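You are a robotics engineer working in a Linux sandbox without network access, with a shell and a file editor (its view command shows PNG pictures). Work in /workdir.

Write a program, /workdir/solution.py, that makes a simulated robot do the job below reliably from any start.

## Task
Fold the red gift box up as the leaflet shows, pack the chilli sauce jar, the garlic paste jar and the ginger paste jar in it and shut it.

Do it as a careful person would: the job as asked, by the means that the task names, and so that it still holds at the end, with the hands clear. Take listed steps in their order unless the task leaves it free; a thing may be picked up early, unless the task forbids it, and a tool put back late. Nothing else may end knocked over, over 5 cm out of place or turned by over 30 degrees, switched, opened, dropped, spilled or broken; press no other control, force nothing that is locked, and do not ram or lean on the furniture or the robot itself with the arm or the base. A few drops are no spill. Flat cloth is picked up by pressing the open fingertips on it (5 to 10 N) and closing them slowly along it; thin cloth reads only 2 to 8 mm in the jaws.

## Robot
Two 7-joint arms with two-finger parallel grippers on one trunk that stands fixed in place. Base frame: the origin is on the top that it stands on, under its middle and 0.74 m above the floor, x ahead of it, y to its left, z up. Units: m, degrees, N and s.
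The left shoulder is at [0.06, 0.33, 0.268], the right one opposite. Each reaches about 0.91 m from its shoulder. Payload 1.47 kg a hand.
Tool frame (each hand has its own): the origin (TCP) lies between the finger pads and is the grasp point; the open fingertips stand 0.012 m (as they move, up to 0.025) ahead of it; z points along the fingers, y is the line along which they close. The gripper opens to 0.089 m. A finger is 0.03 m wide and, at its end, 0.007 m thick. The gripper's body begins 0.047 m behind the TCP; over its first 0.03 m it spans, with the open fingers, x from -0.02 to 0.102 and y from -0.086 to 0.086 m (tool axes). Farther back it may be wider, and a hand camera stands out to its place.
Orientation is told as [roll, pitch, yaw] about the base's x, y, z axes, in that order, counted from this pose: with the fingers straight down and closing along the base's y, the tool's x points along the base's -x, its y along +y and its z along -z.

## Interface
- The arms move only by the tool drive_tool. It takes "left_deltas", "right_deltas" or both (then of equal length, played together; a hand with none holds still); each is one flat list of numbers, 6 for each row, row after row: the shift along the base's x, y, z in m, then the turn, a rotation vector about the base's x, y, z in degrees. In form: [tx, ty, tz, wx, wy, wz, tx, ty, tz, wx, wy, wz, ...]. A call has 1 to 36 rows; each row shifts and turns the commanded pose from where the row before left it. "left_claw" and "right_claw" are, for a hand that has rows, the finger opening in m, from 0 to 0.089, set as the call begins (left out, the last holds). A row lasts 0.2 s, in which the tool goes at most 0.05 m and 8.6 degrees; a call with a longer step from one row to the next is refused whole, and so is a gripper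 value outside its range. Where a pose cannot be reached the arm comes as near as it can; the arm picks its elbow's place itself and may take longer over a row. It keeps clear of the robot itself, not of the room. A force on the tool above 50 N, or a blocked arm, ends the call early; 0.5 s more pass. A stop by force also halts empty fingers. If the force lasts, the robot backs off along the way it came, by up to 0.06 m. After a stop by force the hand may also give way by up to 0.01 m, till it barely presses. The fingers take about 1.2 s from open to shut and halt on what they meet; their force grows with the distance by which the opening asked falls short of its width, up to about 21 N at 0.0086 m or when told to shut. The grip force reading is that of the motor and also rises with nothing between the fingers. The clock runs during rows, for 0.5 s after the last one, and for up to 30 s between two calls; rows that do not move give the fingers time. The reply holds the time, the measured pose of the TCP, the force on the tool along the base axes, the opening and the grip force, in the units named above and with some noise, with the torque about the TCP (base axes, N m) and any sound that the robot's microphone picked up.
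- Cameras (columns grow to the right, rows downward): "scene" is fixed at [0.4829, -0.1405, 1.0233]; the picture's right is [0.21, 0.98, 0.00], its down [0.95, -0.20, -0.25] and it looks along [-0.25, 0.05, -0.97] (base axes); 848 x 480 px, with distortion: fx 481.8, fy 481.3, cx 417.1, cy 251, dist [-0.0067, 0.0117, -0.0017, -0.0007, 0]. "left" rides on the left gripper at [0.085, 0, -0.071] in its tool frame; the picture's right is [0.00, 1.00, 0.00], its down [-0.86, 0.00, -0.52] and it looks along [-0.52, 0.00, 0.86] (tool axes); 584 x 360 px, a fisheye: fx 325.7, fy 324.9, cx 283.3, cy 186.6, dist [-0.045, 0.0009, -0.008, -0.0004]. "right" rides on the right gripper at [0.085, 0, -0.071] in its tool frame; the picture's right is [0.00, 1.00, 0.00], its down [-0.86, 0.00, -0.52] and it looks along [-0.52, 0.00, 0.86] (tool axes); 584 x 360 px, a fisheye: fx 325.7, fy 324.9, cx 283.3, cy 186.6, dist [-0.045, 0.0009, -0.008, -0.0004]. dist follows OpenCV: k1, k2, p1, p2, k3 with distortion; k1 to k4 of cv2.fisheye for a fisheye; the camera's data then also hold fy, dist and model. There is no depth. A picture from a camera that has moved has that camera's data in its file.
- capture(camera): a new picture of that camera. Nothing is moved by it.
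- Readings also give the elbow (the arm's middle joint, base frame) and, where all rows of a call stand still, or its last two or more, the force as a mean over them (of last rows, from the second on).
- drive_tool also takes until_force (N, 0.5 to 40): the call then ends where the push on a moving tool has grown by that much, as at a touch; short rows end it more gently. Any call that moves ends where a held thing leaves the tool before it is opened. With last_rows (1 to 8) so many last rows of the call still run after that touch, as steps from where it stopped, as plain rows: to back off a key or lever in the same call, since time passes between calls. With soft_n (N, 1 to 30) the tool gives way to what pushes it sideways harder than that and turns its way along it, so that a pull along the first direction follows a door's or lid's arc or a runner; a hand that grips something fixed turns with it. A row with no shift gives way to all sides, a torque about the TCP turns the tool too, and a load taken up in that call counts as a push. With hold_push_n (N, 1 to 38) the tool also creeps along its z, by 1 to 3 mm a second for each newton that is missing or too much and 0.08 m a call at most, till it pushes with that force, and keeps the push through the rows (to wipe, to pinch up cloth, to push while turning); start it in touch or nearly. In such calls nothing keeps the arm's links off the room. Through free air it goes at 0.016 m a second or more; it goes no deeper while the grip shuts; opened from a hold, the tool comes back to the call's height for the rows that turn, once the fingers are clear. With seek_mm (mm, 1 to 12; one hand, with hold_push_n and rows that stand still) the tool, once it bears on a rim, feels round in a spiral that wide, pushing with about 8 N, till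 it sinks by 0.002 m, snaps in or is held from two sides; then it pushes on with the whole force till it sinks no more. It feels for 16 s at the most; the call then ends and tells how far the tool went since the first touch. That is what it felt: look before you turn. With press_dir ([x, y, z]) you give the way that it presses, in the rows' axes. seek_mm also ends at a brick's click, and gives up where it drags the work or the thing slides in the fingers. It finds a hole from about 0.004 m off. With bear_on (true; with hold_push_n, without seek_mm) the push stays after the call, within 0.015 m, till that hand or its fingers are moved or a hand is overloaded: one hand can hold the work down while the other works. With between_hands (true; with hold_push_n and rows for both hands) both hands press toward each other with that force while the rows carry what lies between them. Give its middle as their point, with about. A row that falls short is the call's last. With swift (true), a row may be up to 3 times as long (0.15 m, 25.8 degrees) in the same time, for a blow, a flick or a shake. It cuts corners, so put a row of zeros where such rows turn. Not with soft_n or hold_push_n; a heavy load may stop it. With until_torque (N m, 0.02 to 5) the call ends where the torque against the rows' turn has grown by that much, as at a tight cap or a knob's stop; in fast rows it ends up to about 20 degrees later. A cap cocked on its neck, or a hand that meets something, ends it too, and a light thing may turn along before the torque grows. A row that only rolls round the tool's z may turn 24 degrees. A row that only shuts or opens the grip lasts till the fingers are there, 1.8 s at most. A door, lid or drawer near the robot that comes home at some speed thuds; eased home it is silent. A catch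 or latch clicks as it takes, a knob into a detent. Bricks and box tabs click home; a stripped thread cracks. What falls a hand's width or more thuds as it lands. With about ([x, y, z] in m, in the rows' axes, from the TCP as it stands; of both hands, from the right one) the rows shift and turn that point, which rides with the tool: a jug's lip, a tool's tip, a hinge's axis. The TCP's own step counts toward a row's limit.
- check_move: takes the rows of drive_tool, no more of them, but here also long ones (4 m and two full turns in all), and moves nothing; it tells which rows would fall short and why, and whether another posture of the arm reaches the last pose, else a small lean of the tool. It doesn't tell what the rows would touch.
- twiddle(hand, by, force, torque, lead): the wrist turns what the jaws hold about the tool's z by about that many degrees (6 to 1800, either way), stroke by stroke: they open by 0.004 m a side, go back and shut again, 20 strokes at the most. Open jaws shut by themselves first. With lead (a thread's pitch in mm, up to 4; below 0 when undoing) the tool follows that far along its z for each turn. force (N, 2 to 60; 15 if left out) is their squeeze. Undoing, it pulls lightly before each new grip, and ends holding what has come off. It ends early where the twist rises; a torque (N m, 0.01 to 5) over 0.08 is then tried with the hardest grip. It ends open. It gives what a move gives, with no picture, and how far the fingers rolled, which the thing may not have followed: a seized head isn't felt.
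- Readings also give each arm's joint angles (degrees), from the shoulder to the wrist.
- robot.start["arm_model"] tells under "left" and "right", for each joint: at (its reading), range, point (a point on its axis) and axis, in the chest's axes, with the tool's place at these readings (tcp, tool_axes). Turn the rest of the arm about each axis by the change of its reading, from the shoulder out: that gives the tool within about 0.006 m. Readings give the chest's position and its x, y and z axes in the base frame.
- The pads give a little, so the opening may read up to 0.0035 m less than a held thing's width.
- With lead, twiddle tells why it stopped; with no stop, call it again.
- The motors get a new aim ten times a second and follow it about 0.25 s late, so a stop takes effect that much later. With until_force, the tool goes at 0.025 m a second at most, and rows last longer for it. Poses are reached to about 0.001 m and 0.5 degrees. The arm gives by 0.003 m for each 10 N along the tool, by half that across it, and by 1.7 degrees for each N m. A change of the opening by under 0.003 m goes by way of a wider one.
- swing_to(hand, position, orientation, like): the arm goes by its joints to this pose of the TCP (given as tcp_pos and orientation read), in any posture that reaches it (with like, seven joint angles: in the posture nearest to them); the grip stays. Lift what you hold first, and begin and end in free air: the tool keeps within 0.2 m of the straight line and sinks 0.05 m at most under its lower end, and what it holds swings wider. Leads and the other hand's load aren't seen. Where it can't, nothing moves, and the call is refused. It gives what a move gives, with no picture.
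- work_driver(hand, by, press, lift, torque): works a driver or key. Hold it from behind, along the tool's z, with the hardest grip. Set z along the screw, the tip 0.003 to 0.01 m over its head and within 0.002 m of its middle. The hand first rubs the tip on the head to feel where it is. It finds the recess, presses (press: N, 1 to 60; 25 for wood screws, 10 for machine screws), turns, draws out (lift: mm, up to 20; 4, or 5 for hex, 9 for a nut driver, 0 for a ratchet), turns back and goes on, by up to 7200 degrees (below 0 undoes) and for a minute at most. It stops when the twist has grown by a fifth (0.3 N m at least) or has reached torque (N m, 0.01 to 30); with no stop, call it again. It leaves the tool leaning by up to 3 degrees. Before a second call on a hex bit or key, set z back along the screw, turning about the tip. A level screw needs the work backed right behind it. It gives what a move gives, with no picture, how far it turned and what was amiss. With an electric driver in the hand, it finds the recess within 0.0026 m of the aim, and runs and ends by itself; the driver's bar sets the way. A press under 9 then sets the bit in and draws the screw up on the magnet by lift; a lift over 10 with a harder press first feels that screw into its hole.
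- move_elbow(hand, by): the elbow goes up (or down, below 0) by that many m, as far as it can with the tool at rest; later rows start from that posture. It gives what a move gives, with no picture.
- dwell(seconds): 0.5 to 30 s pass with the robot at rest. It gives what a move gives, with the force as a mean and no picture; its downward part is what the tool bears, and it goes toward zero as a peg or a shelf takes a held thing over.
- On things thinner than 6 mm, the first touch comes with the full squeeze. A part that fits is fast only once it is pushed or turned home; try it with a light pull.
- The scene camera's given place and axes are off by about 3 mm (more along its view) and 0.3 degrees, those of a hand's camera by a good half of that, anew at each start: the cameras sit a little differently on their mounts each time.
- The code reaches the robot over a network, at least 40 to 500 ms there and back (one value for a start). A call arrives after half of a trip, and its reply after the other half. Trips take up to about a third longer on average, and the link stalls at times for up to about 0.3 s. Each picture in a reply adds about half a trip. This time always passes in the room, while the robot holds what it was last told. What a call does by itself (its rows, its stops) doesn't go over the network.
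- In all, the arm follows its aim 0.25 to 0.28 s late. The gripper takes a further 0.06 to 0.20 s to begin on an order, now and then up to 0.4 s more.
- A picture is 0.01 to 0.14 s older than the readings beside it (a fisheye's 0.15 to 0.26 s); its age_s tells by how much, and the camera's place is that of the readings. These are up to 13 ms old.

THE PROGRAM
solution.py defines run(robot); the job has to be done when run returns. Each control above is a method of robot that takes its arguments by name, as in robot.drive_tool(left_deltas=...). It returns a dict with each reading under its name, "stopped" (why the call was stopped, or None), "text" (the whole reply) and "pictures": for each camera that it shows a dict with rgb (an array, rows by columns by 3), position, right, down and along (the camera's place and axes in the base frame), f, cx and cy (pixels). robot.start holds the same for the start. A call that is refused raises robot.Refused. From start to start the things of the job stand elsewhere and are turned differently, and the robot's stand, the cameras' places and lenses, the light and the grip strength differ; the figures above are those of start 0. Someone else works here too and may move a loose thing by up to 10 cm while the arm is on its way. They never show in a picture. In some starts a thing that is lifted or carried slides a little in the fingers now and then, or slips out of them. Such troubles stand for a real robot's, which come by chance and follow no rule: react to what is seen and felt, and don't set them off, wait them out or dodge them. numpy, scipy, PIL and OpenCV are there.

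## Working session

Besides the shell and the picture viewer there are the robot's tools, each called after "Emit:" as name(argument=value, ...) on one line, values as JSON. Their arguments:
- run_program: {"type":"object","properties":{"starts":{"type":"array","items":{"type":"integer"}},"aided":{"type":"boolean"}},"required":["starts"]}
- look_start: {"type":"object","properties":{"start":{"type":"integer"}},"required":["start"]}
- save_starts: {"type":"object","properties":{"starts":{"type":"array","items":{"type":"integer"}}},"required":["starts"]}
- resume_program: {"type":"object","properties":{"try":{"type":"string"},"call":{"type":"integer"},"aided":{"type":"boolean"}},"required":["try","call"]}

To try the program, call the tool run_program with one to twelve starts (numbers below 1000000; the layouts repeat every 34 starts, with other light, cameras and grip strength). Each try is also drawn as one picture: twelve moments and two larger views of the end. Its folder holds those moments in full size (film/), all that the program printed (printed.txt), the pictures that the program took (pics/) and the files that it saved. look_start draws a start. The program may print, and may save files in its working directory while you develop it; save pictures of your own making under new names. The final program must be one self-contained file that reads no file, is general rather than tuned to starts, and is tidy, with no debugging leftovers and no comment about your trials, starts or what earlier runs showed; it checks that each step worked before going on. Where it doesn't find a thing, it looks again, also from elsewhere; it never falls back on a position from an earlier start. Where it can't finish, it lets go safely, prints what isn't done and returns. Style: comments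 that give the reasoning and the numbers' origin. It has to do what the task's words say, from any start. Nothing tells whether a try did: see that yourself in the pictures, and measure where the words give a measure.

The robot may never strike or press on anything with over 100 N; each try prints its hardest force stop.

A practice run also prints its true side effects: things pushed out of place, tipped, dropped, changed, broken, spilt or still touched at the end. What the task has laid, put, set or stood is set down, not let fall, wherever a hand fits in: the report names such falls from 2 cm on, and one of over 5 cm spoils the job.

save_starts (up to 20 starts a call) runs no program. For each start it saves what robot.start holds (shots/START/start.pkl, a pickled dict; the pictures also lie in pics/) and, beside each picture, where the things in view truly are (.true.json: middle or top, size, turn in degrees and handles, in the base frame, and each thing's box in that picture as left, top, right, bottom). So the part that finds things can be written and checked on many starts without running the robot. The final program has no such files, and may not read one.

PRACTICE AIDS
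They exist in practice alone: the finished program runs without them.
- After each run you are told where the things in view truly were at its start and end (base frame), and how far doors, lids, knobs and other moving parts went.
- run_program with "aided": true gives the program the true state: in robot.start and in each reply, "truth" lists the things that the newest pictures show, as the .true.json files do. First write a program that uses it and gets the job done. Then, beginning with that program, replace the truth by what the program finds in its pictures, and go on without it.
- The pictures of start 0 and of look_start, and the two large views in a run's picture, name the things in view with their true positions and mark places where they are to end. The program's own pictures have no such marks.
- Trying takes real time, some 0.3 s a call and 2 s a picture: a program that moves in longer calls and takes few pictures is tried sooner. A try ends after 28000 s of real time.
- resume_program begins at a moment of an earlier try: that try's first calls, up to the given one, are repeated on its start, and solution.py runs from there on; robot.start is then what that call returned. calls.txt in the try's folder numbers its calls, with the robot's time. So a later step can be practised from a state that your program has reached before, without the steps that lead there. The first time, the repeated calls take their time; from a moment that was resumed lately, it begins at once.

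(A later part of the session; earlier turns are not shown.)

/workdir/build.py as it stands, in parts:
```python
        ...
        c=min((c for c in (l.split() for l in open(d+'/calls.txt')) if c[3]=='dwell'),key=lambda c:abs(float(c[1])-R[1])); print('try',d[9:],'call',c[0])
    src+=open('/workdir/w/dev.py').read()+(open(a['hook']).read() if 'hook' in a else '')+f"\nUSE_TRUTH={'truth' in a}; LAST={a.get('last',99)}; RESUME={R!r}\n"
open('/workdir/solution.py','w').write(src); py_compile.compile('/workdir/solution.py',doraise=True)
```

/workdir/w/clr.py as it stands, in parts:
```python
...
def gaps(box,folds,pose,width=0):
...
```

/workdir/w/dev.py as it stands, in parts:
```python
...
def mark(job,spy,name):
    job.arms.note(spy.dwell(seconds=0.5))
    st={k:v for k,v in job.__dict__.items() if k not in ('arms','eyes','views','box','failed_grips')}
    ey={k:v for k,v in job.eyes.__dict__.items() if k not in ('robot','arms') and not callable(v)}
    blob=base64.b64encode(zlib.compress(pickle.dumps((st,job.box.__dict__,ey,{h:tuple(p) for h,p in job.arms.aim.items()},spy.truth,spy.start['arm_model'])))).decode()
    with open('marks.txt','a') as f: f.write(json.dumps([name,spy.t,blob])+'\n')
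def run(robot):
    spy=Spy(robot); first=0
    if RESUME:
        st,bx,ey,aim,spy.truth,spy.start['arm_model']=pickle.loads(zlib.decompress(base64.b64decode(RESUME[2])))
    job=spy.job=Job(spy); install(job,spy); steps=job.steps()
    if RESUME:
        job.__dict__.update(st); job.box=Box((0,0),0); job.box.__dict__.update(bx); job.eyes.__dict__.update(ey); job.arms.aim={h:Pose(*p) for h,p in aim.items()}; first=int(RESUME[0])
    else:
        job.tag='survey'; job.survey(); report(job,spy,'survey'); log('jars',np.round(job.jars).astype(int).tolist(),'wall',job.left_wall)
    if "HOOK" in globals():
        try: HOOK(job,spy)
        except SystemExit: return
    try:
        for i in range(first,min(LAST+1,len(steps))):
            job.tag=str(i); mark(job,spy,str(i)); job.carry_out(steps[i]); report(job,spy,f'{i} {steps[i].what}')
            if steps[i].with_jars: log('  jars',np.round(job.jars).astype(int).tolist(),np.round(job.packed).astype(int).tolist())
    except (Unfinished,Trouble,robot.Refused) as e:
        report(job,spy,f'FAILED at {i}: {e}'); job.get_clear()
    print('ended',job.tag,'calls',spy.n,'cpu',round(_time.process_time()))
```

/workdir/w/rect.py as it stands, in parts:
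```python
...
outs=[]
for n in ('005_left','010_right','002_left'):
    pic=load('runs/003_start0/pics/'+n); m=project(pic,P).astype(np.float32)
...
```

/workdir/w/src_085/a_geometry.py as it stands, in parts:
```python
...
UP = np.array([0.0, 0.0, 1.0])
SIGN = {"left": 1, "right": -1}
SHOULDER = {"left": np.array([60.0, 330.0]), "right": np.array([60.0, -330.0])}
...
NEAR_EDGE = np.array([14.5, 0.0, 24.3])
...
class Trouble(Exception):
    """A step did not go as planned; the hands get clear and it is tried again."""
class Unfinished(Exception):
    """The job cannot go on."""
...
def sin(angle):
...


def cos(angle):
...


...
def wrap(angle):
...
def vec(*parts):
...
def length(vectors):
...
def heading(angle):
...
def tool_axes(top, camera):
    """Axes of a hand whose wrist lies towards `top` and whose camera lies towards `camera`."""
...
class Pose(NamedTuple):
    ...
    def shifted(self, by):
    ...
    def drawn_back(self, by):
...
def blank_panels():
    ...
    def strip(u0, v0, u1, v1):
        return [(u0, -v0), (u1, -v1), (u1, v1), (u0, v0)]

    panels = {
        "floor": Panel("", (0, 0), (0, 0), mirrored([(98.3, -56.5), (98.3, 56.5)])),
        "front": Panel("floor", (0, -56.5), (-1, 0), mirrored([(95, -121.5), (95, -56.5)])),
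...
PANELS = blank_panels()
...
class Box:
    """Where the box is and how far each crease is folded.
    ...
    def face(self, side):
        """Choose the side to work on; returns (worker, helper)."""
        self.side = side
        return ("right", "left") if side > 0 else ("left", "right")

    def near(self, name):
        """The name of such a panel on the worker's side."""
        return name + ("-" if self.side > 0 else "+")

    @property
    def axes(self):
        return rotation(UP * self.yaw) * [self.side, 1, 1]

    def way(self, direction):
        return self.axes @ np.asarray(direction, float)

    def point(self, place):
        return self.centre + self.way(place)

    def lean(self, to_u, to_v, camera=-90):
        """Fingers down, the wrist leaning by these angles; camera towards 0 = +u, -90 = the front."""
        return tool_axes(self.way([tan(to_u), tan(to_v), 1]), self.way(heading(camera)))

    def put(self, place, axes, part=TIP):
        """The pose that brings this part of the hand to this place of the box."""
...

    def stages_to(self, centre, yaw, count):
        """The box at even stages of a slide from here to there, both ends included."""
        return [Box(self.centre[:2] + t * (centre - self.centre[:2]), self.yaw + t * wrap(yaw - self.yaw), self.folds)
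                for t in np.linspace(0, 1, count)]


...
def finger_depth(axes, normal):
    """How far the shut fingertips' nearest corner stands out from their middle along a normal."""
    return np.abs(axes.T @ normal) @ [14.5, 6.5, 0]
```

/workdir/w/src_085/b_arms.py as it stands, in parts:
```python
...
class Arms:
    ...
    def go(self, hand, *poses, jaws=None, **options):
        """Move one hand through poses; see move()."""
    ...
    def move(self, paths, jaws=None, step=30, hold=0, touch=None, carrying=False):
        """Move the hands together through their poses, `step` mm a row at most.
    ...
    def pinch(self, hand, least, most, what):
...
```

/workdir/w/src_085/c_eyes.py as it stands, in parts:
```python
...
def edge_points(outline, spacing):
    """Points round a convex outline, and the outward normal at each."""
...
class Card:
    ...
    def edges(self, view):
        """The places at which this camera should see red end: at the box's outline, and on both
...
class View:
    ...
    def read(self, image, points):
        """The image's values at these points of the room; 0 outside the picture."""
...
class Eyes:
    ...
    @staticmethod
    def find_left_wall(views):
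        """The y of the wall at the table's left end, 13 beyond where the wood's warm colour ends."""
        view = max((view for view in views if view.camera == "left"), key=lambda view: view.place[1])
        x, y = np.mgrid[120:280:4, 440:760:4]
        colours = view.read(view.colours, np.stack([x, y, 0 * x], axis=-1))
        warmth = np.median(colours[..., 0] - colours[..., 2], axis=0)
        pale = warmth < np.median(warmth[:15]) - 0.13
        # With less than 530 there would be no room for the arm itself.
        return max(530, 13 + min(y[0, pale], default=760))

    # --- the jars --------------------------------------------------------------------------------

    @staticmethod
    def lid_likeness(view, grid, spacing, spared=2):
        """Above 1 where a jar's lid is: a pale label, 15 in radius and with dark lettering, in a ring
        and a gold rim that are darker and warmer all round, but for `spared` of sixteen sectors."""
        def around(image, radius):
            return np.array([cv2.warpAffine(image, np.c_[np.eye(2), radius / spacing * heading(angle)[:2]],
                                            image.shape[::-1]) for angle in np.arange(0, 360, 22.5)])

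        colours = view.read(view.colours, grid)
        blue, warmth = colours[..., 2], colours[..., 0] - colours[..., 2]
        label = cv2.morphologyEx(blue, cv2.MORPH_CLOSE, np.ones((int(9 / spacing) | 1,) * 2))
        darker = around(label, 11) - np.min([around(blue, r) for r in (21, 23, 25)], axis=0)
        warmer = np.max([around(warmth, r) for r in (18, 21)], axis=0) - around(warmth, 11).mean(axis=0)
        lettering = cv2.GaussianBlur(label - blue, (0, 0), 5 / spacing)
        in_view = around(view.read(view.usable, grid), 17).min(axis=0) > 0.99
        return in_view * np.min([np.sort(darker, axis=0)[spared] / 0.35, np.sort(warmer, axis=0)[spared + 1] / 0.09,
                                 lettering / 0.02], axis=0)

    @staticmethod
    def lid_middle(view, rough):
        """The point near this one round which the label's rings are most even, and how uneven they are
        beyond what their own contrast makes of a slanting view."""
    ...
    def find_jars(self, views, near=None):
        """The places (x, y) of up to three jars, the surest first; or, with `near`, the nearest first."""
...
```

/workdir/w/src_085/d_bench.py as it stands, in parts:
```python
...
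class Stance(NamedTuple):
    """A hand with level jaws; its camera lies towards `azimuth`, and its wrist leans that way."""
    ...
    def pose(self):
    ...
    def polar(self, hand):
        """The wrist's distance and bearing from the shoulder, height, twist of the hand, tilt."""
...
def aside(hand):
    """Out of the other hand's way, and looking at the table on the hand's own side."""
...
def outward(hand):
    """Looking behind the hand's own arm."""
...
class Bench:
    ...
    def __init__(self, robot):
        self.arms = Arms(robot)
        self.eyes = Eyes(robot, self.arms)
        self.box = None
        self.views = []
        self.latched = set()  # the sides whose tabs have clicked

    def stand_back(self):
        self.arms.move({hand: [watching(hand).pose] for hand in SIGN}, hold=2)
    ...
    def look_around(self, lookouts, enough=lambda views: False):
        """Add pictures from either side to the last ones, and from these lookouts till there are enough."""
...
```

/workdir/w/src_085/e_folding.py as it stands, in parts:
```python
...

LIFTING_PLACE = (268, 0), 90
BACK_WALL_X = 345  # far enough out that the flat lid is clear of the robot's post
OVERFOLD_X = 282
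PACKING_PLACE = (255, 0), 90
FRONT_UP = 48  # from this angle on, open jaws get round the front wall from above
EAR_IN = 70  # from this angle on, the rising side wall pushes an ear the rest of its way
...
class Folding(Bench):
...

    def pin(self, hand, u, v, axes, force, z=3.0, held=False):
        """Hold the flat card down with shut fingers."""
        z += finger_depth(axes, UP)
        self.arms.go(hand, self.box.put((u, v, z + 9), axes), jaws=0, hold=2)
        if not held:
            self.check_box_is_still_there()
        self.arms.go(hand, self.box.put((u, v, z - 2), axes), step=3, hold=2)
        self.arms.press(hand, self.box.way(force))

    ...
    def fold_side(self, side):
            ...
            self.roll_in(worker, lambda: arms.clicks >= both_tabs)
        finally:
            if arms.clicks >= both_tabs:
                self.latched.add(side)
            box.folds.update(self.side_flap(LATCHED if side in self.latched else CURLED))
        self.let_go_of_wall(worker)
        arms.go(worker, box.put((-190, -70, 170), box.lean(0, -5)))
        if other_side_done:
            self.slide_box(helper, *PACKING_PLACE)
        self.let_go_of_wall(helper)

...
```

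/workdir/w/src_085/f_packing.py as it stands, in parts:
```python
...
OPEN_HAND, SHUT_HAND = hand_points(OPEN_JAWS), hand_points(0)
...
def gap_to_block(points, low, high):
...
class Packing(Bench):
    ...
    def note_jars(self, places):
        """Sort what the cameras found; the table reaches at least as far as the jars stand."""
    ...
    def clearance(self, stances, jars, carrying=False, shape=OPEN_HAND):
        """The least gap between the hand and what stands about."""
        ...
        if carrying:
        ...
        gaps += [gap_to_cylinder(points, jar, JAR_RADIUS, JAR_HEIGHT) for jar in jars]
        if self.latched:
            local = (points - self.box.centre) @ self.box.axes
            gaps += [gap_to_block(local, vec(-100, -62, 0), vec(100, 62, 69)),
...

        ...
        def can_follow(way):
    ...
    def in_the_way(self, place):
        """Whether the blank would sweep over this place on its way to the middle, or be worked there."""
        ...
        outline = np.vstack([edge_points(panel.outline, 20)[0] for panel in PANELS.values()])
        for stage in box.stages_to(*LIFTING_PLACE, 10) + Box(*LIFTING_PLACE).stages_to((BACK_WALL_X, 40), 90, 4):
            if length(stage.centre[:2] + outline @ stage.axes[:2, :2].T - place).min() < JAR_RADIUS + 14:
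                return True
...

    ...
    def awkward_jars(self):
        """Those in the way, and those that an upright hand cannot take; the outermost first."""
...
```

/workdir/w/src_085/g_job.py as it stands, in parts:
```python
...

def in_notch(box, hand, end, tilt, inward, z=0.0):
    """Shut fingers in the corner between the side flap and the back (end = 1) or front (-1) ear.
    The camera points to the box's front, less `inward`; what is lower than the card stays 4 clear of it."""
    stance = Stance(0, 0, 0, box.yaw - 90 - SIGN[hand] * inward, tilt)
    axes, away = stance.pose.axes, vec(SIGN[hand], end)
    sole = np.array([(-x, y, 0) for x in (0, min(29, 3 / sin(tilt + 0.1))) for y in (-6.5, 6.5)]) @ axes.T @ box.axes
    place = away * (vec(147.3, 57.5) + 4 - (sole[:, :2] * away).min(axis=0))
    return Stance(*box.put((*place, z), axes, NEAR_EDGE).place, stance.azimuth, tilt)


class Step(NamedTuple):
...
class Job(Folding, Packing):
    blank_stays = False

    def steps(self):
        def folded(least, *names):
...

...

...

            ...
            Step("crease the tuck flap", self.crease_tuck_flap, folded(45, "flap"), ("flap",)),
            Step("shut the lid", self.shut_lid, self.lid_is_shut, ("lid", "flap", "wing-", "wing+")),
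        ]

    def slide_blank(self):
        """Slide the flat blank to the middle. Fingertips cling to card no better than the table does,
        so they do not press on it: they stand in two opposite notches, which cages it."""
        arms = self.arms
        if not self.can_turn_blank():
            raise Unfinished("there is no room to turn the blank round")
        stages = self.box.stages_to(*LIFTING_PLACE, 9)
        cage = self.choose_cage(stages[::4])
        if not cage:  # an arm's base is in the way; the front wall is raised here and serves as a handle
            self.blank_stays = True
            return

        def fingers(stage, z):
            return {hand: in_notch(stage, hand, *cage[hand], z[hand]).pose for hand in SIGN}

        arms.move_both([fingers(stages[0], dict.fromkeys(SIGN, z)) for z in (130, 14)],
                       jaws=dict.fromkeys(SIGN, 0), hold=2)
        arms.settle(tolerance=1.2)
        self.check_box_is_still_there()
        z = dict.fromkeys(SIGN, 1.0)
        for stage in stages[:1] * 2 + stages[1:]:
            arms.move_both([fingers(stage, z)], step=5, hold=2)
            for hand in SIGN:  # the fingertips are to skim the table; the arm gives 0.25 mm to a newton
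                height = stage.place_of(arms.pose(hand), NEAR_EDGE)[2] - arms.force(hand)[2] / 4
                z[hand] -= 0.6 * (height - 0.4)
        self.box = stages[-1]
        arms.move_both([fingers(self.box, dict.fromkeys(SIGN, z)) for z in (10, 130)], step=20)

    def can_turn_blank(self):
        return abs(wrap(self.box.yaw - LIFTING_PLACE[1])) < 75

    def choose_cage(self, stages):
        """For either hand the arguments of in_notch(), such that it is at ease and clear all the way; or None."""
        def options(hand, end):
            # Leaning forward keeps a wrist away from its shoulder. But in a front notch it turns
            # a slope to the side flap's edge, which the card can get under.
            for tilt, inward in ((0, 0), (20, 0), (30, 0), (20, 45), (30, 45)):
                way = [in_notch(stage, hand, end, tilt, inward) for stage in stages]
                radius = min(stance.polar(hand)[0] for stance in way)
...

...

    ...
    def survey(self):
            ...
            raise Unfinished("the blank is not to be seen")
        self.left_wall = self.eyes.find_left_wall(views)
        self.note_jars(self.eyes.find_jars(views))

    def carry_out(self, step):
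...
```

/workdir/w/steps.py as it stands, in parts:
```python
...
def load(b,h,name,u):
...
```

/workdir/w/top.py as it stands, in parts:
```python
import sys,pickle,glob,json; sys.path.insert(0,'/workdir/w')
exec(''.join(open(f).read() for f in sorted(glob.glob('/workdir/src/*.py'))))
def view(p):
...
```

View /workdir/w/v.png

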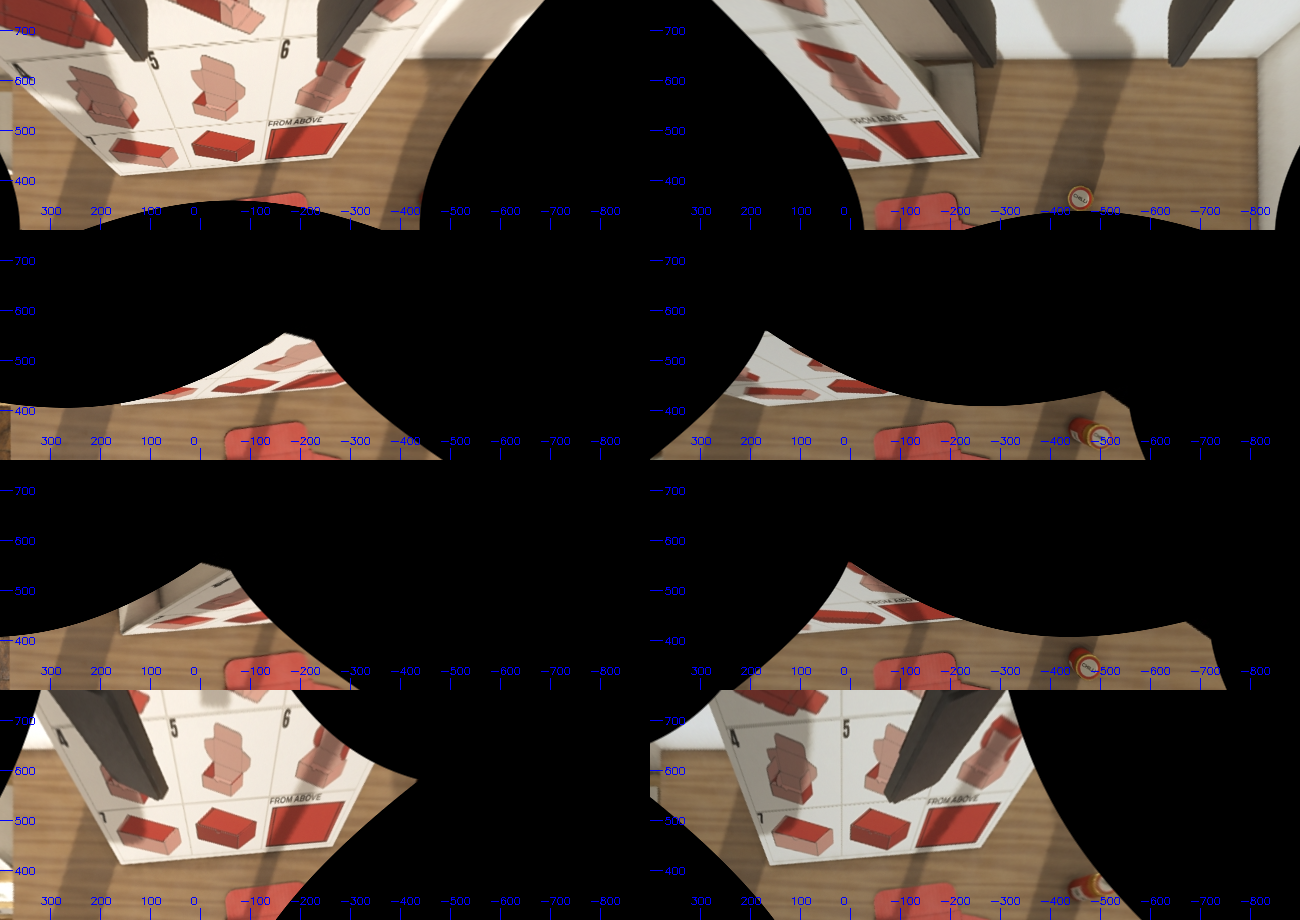

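```bash
cd /workdir && cat w/sub.py w/ed.py 2>/dev/null | head -30; cat > w/ed.py <<'E'
import sys; sys.path.insert(0,'/workdir/w')
def sub(f,a,b):
    p='/workdir/src/'+f; s=open(p).read(); assert s.count(a)==1,(f,a[:60],s.count(a)); open(p,'w').write(s.replace(a,b))

sub('c_eyes.py','''    def find_left_wall(views):
        """The y of the wall at the table's left end, 13 beyond where the wood's warm colour ends."""
        view = max((view for view in views if view.camera == "left"), key=lambda view: view.place[1])
        x, y = np.mgrid[120:280:4, 440:760:4]
        colours = view.read(view.colours, np.stack([x, y, 0 * x], axis=-1))
        warmth''','''    def find_side_wall(views, hand):
        """How far out the wall on this hand's side is: 13 beyond where the wood's warm colour ends."""
        view = max((view for view in views if view.camera == hand), key=lambda view: SIGN[hand] * view.place[1])
        x, y = np.mgrid[120:280:4, 440:760:4]
        colours = view.read(view.colours, np.stack([x, SIGN[hand] * y, 0 * x], axis=-1))
        warmth''')
sub('c_eyes.py','''        return max(530, 13 + min(y[0, pale], default=760))
''','''        return max(530, 13 + min(y[0, pale], default=760))

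    @staticmethod
    def find_leaflet(view):
        """A leaflet that stands ahead, or None. Seen from the front, the first thing that is paler than
        the wood is the white margin along its foot."""
        def on_a_line(angle):
            depth = foot @ heading(angle)
            near = abs(depth - depth[:, None]) < 2
            return foot[near[near.sum(axis=1).argmax()]]

        grid = np.moveaxis(np.mgrid[370:560:2, -440:320:3, 0:1], 0, -1)[:, :, 0]
        colours = view.read(view.colours, grid)
        warmth = colours[..., 0] - colours[..., 2]
        pale = (warmth < np.median(warmth[:5]) - 0.25) & (view.read(view.usable, grid) > 0.99)
        foot = grid[pale.argmax(axis=0), np.arange(grid.shape[1])][pale.any(axis=0)]
        if len(foot) < 30:
            return None
        line = max(map(on_a_line, np.arange(-20, 20, 0.5)), key=len)
        line = max(np.split(line, 1 + np.flatnonzero(np.diff(line[:, 1]) > 20)), key=len)
        if len(line) < 30:
            return None
        slope, x = np.polyfit(line[:, 1] - line[-1, 1], line[:, 0], 1)
        return Leaflet(x, line[-1, 1], -np.degrees(np.arctan(slope)))
''')
sub('a_geometry.py','''    return np.abs(axes.T @ normal) @ [14.5, 6.5, 0]
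''','''    return np.abs(axes.T @ normal) @ [14.5, 6.5, 0]


class Leaflet(NamedTuple):
    """A board on a stand, 420 wide and 297 long, which leans back by 27 towards `angle`.
    (x, y) is the left end of its foot."""
    x: float
    y: float
    angle: float

    @property
    def axes(self):
        """Along its foot to the left, up the board, and out of its face."""
        left, up = heading(self.angle + 90), heading(self.angle) * sin(27) + UP * cos(27)
        return np.column_stack([left, up, np.cross(up, left)])

    @property
    def grip(self):
        """On its left edge, so high up that the push goes through the middle of the stand."""
        left, up, _ = self.axes.T
        return Pose(vec(self.x, self.y, 0) + 210 * up - 10 * left, tool_axes(left * cos(10) + up * sin(10), up))
''')
sub('d_bench.py','''        self.latched = set()  # the sides whose tabs have clicked
''','''        self.latched = set()  # the sides whose tabs have clicked
        self.leaflet = None  # known only where it stands ahead of the robot
''')
sub('e_folding.py','''LIFTING_PLACE = (268, 0), 90
''','''HALF_TURNED = (320, 0), -10  # on the way round, for a blank whose lid points away from the robot
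LIFTING_PLACE = (268, 0), 90
''')
sub('e_folding.py','''PACKING_PLACE = (255, 0), 90
''','')
sub('e_folding.py','''    def pin(self, hand, u, v''','''    @property
    def packing_place(self):
        """At the lid's wings the hands reach 400 ahead; behind a leaflet's stand, at 656, is the wall."""
        return (232 if self.leaflet else 255, 0), 90

    def pin(self, hand, u, v''')
s=open('/workdir/src/e_folding.py').read(); open('/workdir/src/e_folding.py','w').write(s.replace('*PACKING_PLACE','*self.packing_place'))
sub('a_geometry.py','''    def stages_to(self''','''    def is_turned_round(self):
        return abs(wrap(self.yaw - 90)) > 75

    def stages_to(self''')
sub('f_packing.py','''        if self.latched:
            local =''','''        if self.leaflet:
            local = (points - vec(self.leaflet.x, self.leaflet.y, 0)) @ self.leaflet.axes
            gaps.append(gap_to_block(local, vec(-420, -20, -200), vec(0, 297, 0)))
        if self.latched:
            local =''')
sub('f_packing.py','''        for stage in box.stages_to(*LIFTING_PLACE, 10) + Box(*LIFTING_PLACE).stages_to((BACK_WALL_X, 40), 90, 4):
''','''        stages = box.stages_to(*HALF_TURNED, 10) if box.is_turned_round() else [box]
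        stages += stages[-1].stages_to(*LIFTING_PLACE, 10)
        for stage in stages + stages[-1].stages_to((BACK_WALL_X, 40), 90, 4):
''')
sub('g_job.py','''def in_notch(box, hand, end, tilt, inward, z=0.0):
    """Shut fingers in the corner between the side flap and the back (end = 1) or front (-1) ear.
    The camera points to the box's front, less `inward`; what is lower than the card stays 4 clear of it."""
    stance = Stance(0, 0, 0, box.yaw - 90 - SIGN[hand] * inward, tilt)
    axes, away = stance.pose.axes, vec(SIGN[hand], end)
    sole = np.array([(-x, y, 0) for x in (0, min(29, 3 / sin(tilt + 0.1))) for y in (-6.5, 6.5)]) @ axes.T @ box.axes
    place = away * (vec(147.3, 57.5) + 4 - (sole[:, :2] * away).min(axis=0))
    return Stance(*box.put((*place, z), axes, NEAR_EDGE).place, stance.azimuth, tilt)
''','''# Notches in the blank's outline: the point where two edges meet, and the normals of these edges.
CORNER = np.array([(147.3, 57.5), (1, 0), (0, 1)])  # between side flap and back ear
WAIST = np.array([(107.5, 125), (0.782, -0.623), (0.484, 0.875)])  # between back ear and wing
LEAFLET_ASIDE = -270  # y of its left end: clear of the turning blank and of the hands


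def in_notch(box, notch, azimuth, tilt, z=0.0):
    """Shut fingers in a notch; what is lower than the card stays 4 clear of it."""
    axes, normals = Stance(0, 0, 0, azimuth, tilt).pose.axes, notch[1:]
    sole = np.array([(-x, y, 0) for x in (0, min(29, 3 / sin(tilt + 0.1))) for y in (-6.5, 6.5)]) @ axes.T @ box.axes
    place = notch[0] + np.linalg.solve(normals, 4 - (sole[:, :2] @ normals.T).min(axis=0))
    return Stance(*box.put((*place, z), axes, NEAR_EDGE).place, azimuth, tilt)


def in_corner(box, hand, end, tilt, inward, z=0.0):
    """At the back (end = 1) or front (-1) ear. The camera points to the box's front, less `inward`."""
    return in_notch(box, CORNER * (SIGN[hand], end), box.yaw - 90 - SIGN[hand] * inward, tilt, z)
''')
sub('g_job.py','''    blank_stays = False
''','''    blank_stays = False
    leaflet_home = None
''')
sub('g_job.py','''        return [
            Step("clear the table", self.set_a_jar_aside, lambda: self.jars_stay or not self.awkward_jars(),
                 with_jars=True, tries=8),
''','''        def leaflet_to(what, goal):
            return Step(what, lambda: self.slide_leaflet(goal()),
                        lambda: not self.leaflet or length(vec(*self.find_leaflet()) - goal()) < 15)

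        return [
            leaflet_to("slide the leaflet aside", lambda: self.leaflet_home._replace(y=LEAFLET_ASIDE)),
            Step("clear the table", self.set_a_jar_aside, lambda: self.jars_stay or not self.awkward_jars(),
                 with_jars=True, tries=8),
            Step("turn the blank round", self.turn_blank, lambda: not self.box.is_turned_round()),
''')
sub('g_job.py','''("lid", "flap", "wing-", "wing+")),
        ]
''','''("lid", "flap", "wing-", "wing+")),
            leaflet_to("put the leaflet back", lambda: self.leaflet_home),
        ]

    def find_leaflet(self):
        self.views = []
        for _ in range(2):
            for leaflet in filter(None, map(self.eyes.find_leaflet, self.look_around([across])[-2:])):
                self.leaflet = leaflet
                return leaflet
        raise Unfinished("the leaflet is not to be seen")

    def slide_leaflet(self, goal):
        arms, first, last = self.arms, self.leaflet.grip, goal.grip
        arms.move({"left": [aside("left").pose], "right": [aside("right").pose, outward("right").pose]})
        way_in = [first.drawn_back(130).shifted(40 * UP), first.drawn_back(60)]
        if not arms.can_follow("left", way_in + [first, last], self.left_wall):
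            raise Unfinished("the leaflet is out of reach")
        arms.go("left", *way_in, jaws=50, hold=2)
        if not arms.go("left", first, step=15, touch=4):
            raise Trouble("a finger landed on the leaflet")
        arms.pinch("left", 0.5, 10, "leaflet")
        if not arms.go("left", last, touch=15):
            raise Trouble("the leaflet has met something")
        arms.go("left", jaws=40, hold=4)
        arms.go("left", last.drawn_back(60), last.drawn_back(130).shifted(40 * UP), aside("left").pose)

    def turn_blank(self):
        """One of two strokes, since the arms would cross if the same notches were kept all the way round."""
        if wrap(self.box.yaw - HALF_TURNED[1]) < -10:
            goal, notches = HALF_TURNED, {"left": WAIST * (-1, 1), "right": WAIST}
        else:
            goal, notches = LIFTING_PLACE, {"left": CORNER, "right": -CORNER}

        def finger(stage, hand, z):
            """Near its own shoulder, a hand has to lean forward."""
            reach = length(stage.point((*notches[hand][0], 0))[:2] - SHOULDER[hand])
            return in_notch(stage, notches[hand], 0, np.interp(reach, [190, 280], [25, 0]), z)

        stages = self.box.stages_to(*goal, 16)
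        for hand in SIGN:
            way = [finger(stages[0], hand, 130)] + [finger(stage, hand, 0) for stage in stages[::3]]
            if (self.clearance(way, self.jars, shape=SHUT_HAND) < 5
                    or not self.arms.can_follow(hand, [stance.pose for stance in way], self.left_wall)):
                raise Unfinished("there is no room to turn the blank round")
        self.carry_caged(stages, finger)
''')
sub('g_job.py','''        """Slide the flat blank to the middle. Fingertips cling to card no better than the table does,
        so they do not press on it: they stand in two opposite notches, which cages it."""
        arms = self.arms
        if not self.can_turn_blank():
            raise Unfinished("there is no room to turn the blank round")
        stages = self.box.stages_to(*LIFTING_PLACE, 9)
        cage = self.choose_cage(stages[::4])
        if not cage:  # an arm's base is in the way; the front wall is raised here and serves as a handle
            self.blank_stays = True
            return

        def fingers(stage, z):
            return {hand: in_notch(stage, hand, *cage[hand], z[hand]).pose for hand in SIGN}
''','''        stages = self.box.stages_to(*LIFTING_PLACE, 9)
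        cage = self.choose_cage(stages[::4])
        if cage:
            self.carry_caged(stages, lambda stage, hand, z: in_corner(stage, hand, *cage[hand], z))
        else:  # an arm's base is in the way; the front wall is raised here and serves as a handle
            self.blank_stays = True

    def carry_caged(self, stages, finger):
        """Slide the flat blank through these stages. Fingertips cling to card no better than the table
        does, so they do not press on it: they stand in two opposite notches, which cages it."""
        arms = self.arms

        def fingers(stage, z):
            return {hand: finger(stage, hand, z[hand]).pose for hand in SIGN}
''')
sub('g_job.py','''    def can_turn_blank(self):
        return abs(wrap(self.box.yaw - LIFTING_PLACE[1])) < 75

''','')
sub('g_job.py','the arguments of in_notch()','the arguments of in_corner()')
sub('g_job.py','way = [in_notch(stage, hand, end, tilt, inward) for','way = [in_corner(stage, hand, end, tilt, inward) for')
sub('g_job.py','''        self.left_wall = self.eyes.find_left_wall(views)
        self.note_jars(self.eyes.find_jars(views))
''','''        self.left_wall = self.eyes.find_side_wall(views, "left")
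        self.note_jars(self.eyes.find_jars(views))
        if self.box.is_turned_round():  # the leaflet stands behind the lid, so now it is where the hands work
            self.leaflet_home = self.find_leaflet()
            if self.eyes.find_side_wall(views, "right") < 440 - LEAFLET_ASIDE:
                raise Unfinished("there is no room to set the leaflet aside")
''')
E
python3 w/ed.py && cat > w/t1.py <<'E'
from top import *
for n in ('014_left','019_right','005_left','006_right'): print(n,Eyes.find_leaflet(view('runs/065_start35/pics/'+n)))
V=[view('runs/065_start35/pics/'+n) for n in ('009_left','010_right','006_right')]
print(Eyes.find_side_wall(V,'right'),Eyes.find_side_wall(V,'left'))
L=Leaflet(411,160,5); print(L.axes.round(2),L.grip)
import importlib.util
old={}; exec(''.join(open(f).read() for f in sorted(glob.glob('/workdir/w/src_085/*.py'))),old)
for args in product(SIGN,(1,-1),(0,20,30),(0,45)):
    assert np.allclose(old['in_notch'](Box((200,30),70),*args,2),in_corner(Box((200,30),70),*args,2))
class R:
    start=pickle.load(open('/workdir/shots/1/start.pkl','rb')); Refused=KeyError
job=Job(R); job.box=Box((81,-163),-83); job.leaflet=L._replace(y=-270); job.left_wall=769
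job.jars=[vec(272,342),vec(361,-460),vec(23,-479)]
print([job.in_the_way(j) for j in job.jars+[vec(268,345),vec(200,345),vec(268,-345)]])
job.arms.can_follow=lambda *a:True
def cc(stages,finger):
    outline=np.vstack([edge_points(p.outline,10)[0] for p in PANELS.values()])
    for s in stages[::3]:
        P=s.centre[:2]+outline@s.axes[:2,:2].T
        print(s.centre.round(),round(s.yaw),[(np.round(finger(s,h,0)).astype(int).tolist(),round(finger(s,h,0).polar(h)[0]),round(finger(s,h,0).polar(h)[3]),round(job.clearance([finger(s,h,0)],job.jars,shape=SHUT_HAND))) for h in SIGN],'xmax',P[:,0].max().round(),'leaf',gap_to_block(P,vec(411,-700),vec(640,-270)).min().round(),'jar',min(length(P-j).min() for j in job.jars).round()-23)
    job.box=stages[-1]
job.carry_caged=cc; job.turn_blank(); job.turn_blank()
E
cd w && cd .. && PYTHONPATH=w python3 w/t1.py
```

```text
def sub(p,*pairs):
    p='/workdir/src/'+p; s=open(p).read()
    for a,b in pairs:
        assert s.count(a)==1,(p,a,s.count(a)); s=s.replace(a,b)
    open(p,'w').write(s)
from sub import sub
sub('e_folding.py',('''EAR_IN = 70  # from this angle on, the rising side wall pushes an ear the rest of its way
''','''EAR_IN = 70  # from this angle on, the rising side wall pushes an ear the rest of its way
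# A side flap's three creases (outer wall, ridge, inner wall): held up, latched, and sprung back from there.
FLAT, UPRIGHT, LATCHED, CURLED = (0, 0, 0), (91, 0, 0), (90, 81, 99), (47, 47, 58)
'''),('''    def crush(self, hand, pose_at, part, height):
        """Past 134 degrees a wall's ears bear on the side flaps. Push on to 150, told by the
        fingertip's height: the wall then stays at about 80, and the ears are not bent far back."""''','''    def crush(self, hand, pose_at, part, height, push):
        """Past 134 degrees a wall's ears bear on the side flaps. Go on to 150, told by the fingertip's
        height, or to this push: the wall then stays at about 80, and the ears are not bent far back."""'''),
('length(self.arms.force(hand)) > 32:','length(self.arms.force(hand)) > push:'),
('self.crush(hand, lambda angle: on_back(angle, 2), TIP, 30)','self.crush(hand, lambda angle: on_back(angle, 2), TIP, height=30, push=32)'),
('self.crush(worker, on_front, FAR_EDGE, 29)','self.crush(worker, on_front, FAR_EDGE, height=29, push=19)'),
('''    def fold_side(self, side):
''','''    def side_flap(self, state):
        return dict(zip(map(self.box.near, ("outer", "ridge", "inner")), state))

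    def tell_side_flap(self, views, states):
        """Which of these states the pictures show the worker's side flap in."""
        box = self.box
        state = max(states, key=lambda state: self.eyes.evidence(
            Card(box.centre, box.yaw, box.folds | self.side_flap(state)), views))
        box.folds.update(self.side_flap(state))
        return state
Traceback (most recent call last):
  File "/workdir/w/t1.py", line 1, in <module>
    from top import *
  File "/workdir/w/top.py", line 2, in <module>
    exec(''.join(open(f).read() for f in sorted(glob.glob('/workdir/src/*.py'))))
    ~~~~^^^^^^^^^^^^^^^^^^^^^^^^^^^^^^^^^^^^^^^^^^^^^^^^^^^^^^^^^^^^^^^^^^^^^^^^^
  File "<string>", line 15, in <module>
ModuleNotFoundError: No module named 'cv2'
```

```bash
cd /workdir && python3 w/t1.py
```

```text
014_left Leaflet(x=np.float64(412.10558455628853), y=np.int64(160), angle=np.float64(4.92323784311546))
019_right Leaflet(x=np.float64(410.59894116471867), y=np.int64(160), angle=np.float64(4.859806357462251))
005_left Leaflet(x=np.float64(410.59938495946295), y=np.int64(157), angle=np.float64(4.893060983044164))
006_right Leaflet(x=np.float64(408.76704119850206), y=np.int64(169), angle=np.float64(4.951192102814235))
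773 769
[[-0.09  0.45 -0.89]
 [ 1.    0.04 -0.08]
 [ 0.    0.89  0.45]] Pose(place=array([506.84677248, 158.34730765, 187.11137008]), axes=array([[ 0.46052647, -0.88761598,  0.00729702],
       [-0.13402064, -0.07765634, -0.98793115],
       [ 0.87747013,  0.4539905 , -0.15472166]]))
[np.False_, np.False_, np.False_, np.False_, np.False_, True]
[  81. -163.    0.] -83 [([195, -11, 24, 0, 0], 367, 68, 80), ([222, -270, 28, 0, 25], 273, -13, 71)] xmax 375.0 leaf 59.0 jar 66.0
[ 129. -130.    0.] -68 [([199, 44, 24, 0, 0], 318, 64, 88), ([303, -205, 25, 0, 3], 286, -26, 47)] xmax 420.0 leaf 72.0 jar 143.0
[177. -98.   0.] -54 [([200, 87, 24, 0, 0], 281, 60, 96), ([362, -123, 24, 0, 0], 366, -34, 96)] xmax 449.0 leaf 58.0 jar 146.0
[224. -65.   0.] -39 [([202, 116, 24, 0, 0], 257, 56, 109), ([411, -45, 24, 0, 0], 453, -39, 169)] xmax 461.0 leaf 30.0 jar 135.0
[272. -33.   0.] -25 [([206, 136, 25, 0, 5], 255, 50, 117), ([449, 32, 24, 0, 0], 532, -43, 242)] xmax 504.0 leaf 81.0 jar 78.0
[320.   0.   0.] -10 [([212, 148, 26, 0, 6], 255, 45, 113), ([476, 105, 24, 0, 0], 602, -46, 219)] xmax 558.0 leaf 134.0 jar 33.0
[320.   0.   0.] -10 [([496, 40, 24, 0, 0], 524, 34, 247), ([144, -40, 24, 0, 0], 301, -74, 33)] xmax 558.0 leaf 134.0 jar 33.0
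[310.   0.   0.] 10 [([462, 98, 24, 0, 0], 464, 30, 216), ([158, -98, 25, 0, 2], 255, -65, 67)] xmax 548.0 leaf 140.0 jar 31.0
[299.   0.   0.] 30 [([407, 148, 24, 0, 0], 392, 28, 144), ([193, -144, 26, 0, 8], 251, -48, 106)] xmax 524.0 leaf 125.0 jar 54.0
[289.   0.   0.] 50 [([336, 176, 24, 0, 0], 316, 29, 94), ([241, -173, 26, 0, 7], 264, -36, 83)] xmax 475.0 leaf 106.0 jar 91.0
[278.   0.   0.] 70 [([262, 179, 25, 0, 1], 257, 36, 88), ([296, -179, 24, 0, 0], 280, -33, 73)] xmax 429.0 leaf 98.0 jar 92.0
[268.   0.   0.] 90 [([197, 158, 27, 0, 12], 256, 42, 102), ([344, -158, 24, 0, 0], 332, -31, 66)] xmax 390.0 leaf 90.0 jar 86.0
```

```bash
cd /workdir && python3 - <<'E'
p='w/dev.py'; s=open(p).read()
s=s.replace("st={k:v for k,v in job.__dict__.items()","st={k:(tuple(v) if isinstance(v,Leaflet) else v) for k,v in job.__dict__.items()")
s=s.replace("        job.__dict__.update(st);","        st={k:(Leaflet(*v) if k.startswith('leaflet') and v else v) for k,v in st.items()}\n        job.__dict__.update(st);")
open(p,'w').write(s)
E
./build.py
```

```text
(no output)
```

Emit:
run_program(starts=[35], aided=true)

```text
start 35: the program ran to its end; ended at 1423 s after 772 calls; force stops 1, the hardest at 50 N; side effects: none; picture: runs/087_start35/film.png
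truly, at the start (base frame, m): red gift box middle [0.081, -0.163, 0.002], turned -83.0 degrees; chilli sauce jar middle [0.363, -0.459, 0.02], turned -120.0 degrees; red gift box inside top [0.085, -0.163, 0.003], turned -83.0 degrees; garlic paste jar middle [0.022, -0.48, 0.02], turned 33.0 degrees; ginger paste jar middle [0.184, 0.2, 0.02], turned 104.0 degrees; gift box leaflet middle [0.525, -0.042, 0.133], turned -85.0 degrees; red gift box tuck flap middle [0.339, -0.13, 0.002], turned to -0.0 degrees (shut 90.0, open 0.0); red gift box lid middle [0.256, -0.141, 0.002], turned to -0.0 degrees (shut 90.0, open 0.0); red gift box left lid wing middle [0.242, -0.031, 0.002], turned to 0.0 degrees (shut 90.0, open 0.0); red gift box right lid wing middle [0.27, -0.251, 0.002], turned to 0.0 degrees (shut 90.0, open 0.0); red gift box back wall middle [0.17, -0.152, 0.002], turned to -0.0 degrees (shut 90.0, open 0.0); red gift box left back ear middle [0.153, -0.033, 0.002], turned to 0.0 degrees (shut 90.0, open 0.0); red gift box right back ear middle [0.183, -0.271, 0.002], turned to 0.0 degrees (shut 90.0, open 0.0); red gift box right inner wall middle [0.107, -0.364, 0.002], turned to 0.0 degrees (shut 90.0, open 0.0); red gift box right wall top middle [0.102, -0.329, 0.002], turned to 0.0 degrees (shut 90.0, open 0.0)
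truly, at the end (base frame, m): gift box leaflet middle [0.521, -0.034, 0.133], turned -83.0 degrees; red gift box right wall top middle [0.227, 0.098, 0.067], turned to 83.5 degrees (shut 90.0, open 0.0); red gift box left wall top middle [0.217, -0.092, 0.067], turned to 82.0 degrees (shut 90.0, open 0.0); red gift box left front ear middle [0.251, -0.094, 0.035], turned to 89.5 degrees (shut 90.0, open 0.0); red gift box right lid wing middle [0.226, 0.091, 0.04], turned to 88.0 degrees (shut 90.0, open 0.0); red gift box right outer wall middle [0.227, 0.101, 0.034], turned to 89.7 degrees (shut 90.0, open 0.0); red gift box right inner wall middle [0.227, 0.095, 0.035], turned to 96.8 degrees (shut 90.0, open 0.0); red gift box left lid wing middle [0.216, -0.085, 0.04], turned to 88.0 degrees (shut 90.0, open 0.0); red gift box left outer wall middle [0.217, -0.095, 0.034], turned to 89.7 degrees (shut 90.0, open 0.0); red gift box left inner wall middle [0.217, -0.089, 0.036], turned to 98.3 degrees (shut 90.0, open 0.0); red gift box front wall middle [0.281, 0.0, 0.034], turned to 85.5 degrees (shut 90.0, open 0.0); red gift box tuck flap middle [0.276, 0.0, 0.033], turned to 88.3 degrees (shut 90.0, open 0.0); red gift box lid middle [0.222, 0.003, 0.064], turned to 91.2 degrees (shut 90.0, open 0.0); red gift box back wall middle [0.166, 0.006, 0.034], turned to 91.2 degrees (shut 90.0, open 0.0)
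truly, parts that move: red gift box tuck flap turns from 90 (shut) to 0 (open) degrees: -0 at the start, -0 to 118.8 on the way, 88.3 at the end; red gift box lid turns from 90 (shut) to 0 (open) degrees: -0 at the start, -9.9 to 91.2 on the way, 91.2 at the end; red gift box left lid wing turns from 90 (shut) to 0 (open) degrees: 0 at the start, -0.1 to 92 on the way, 88 at the end; red gift box right lid wing turns from 90 (shut) to 0 (open) degrees: 0 at the start, -0.1 to 92.7 on the way, 88 at the end; red gift box back wall turns from 90 (shut) to 0 (open) degrees: -0 at the start, -0 to 146.8 on the way, 91.2 at the end; red gift box left back ear turns from 90 (shut) to 0 (open) degrees: 0 at the start, -22.1 to 166.5 on the way, 89.5 at the end; red gift box right back ear turns from 90 (shut) to 0 (open) degrees: 0 at the start, -22.1 to 167.7 on the way, 89.5 at the end; red gift box right inner wall turns from 90 (shut) to 0 (open) degrees: 0 at the start, 0 to 122.3 on the way, 96.8 at the end
  STOP 333.8 stopped in row 4 (right hand): the force on the tool passed its limit at 50 N (the reading
turn the blank round: stopped in row 4 (right hand): the force on the tool passed its limit at 50 N (the readings are from after the stop); the commanded pose is now the measured one
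ended 15 calls 772 cpu 33
```

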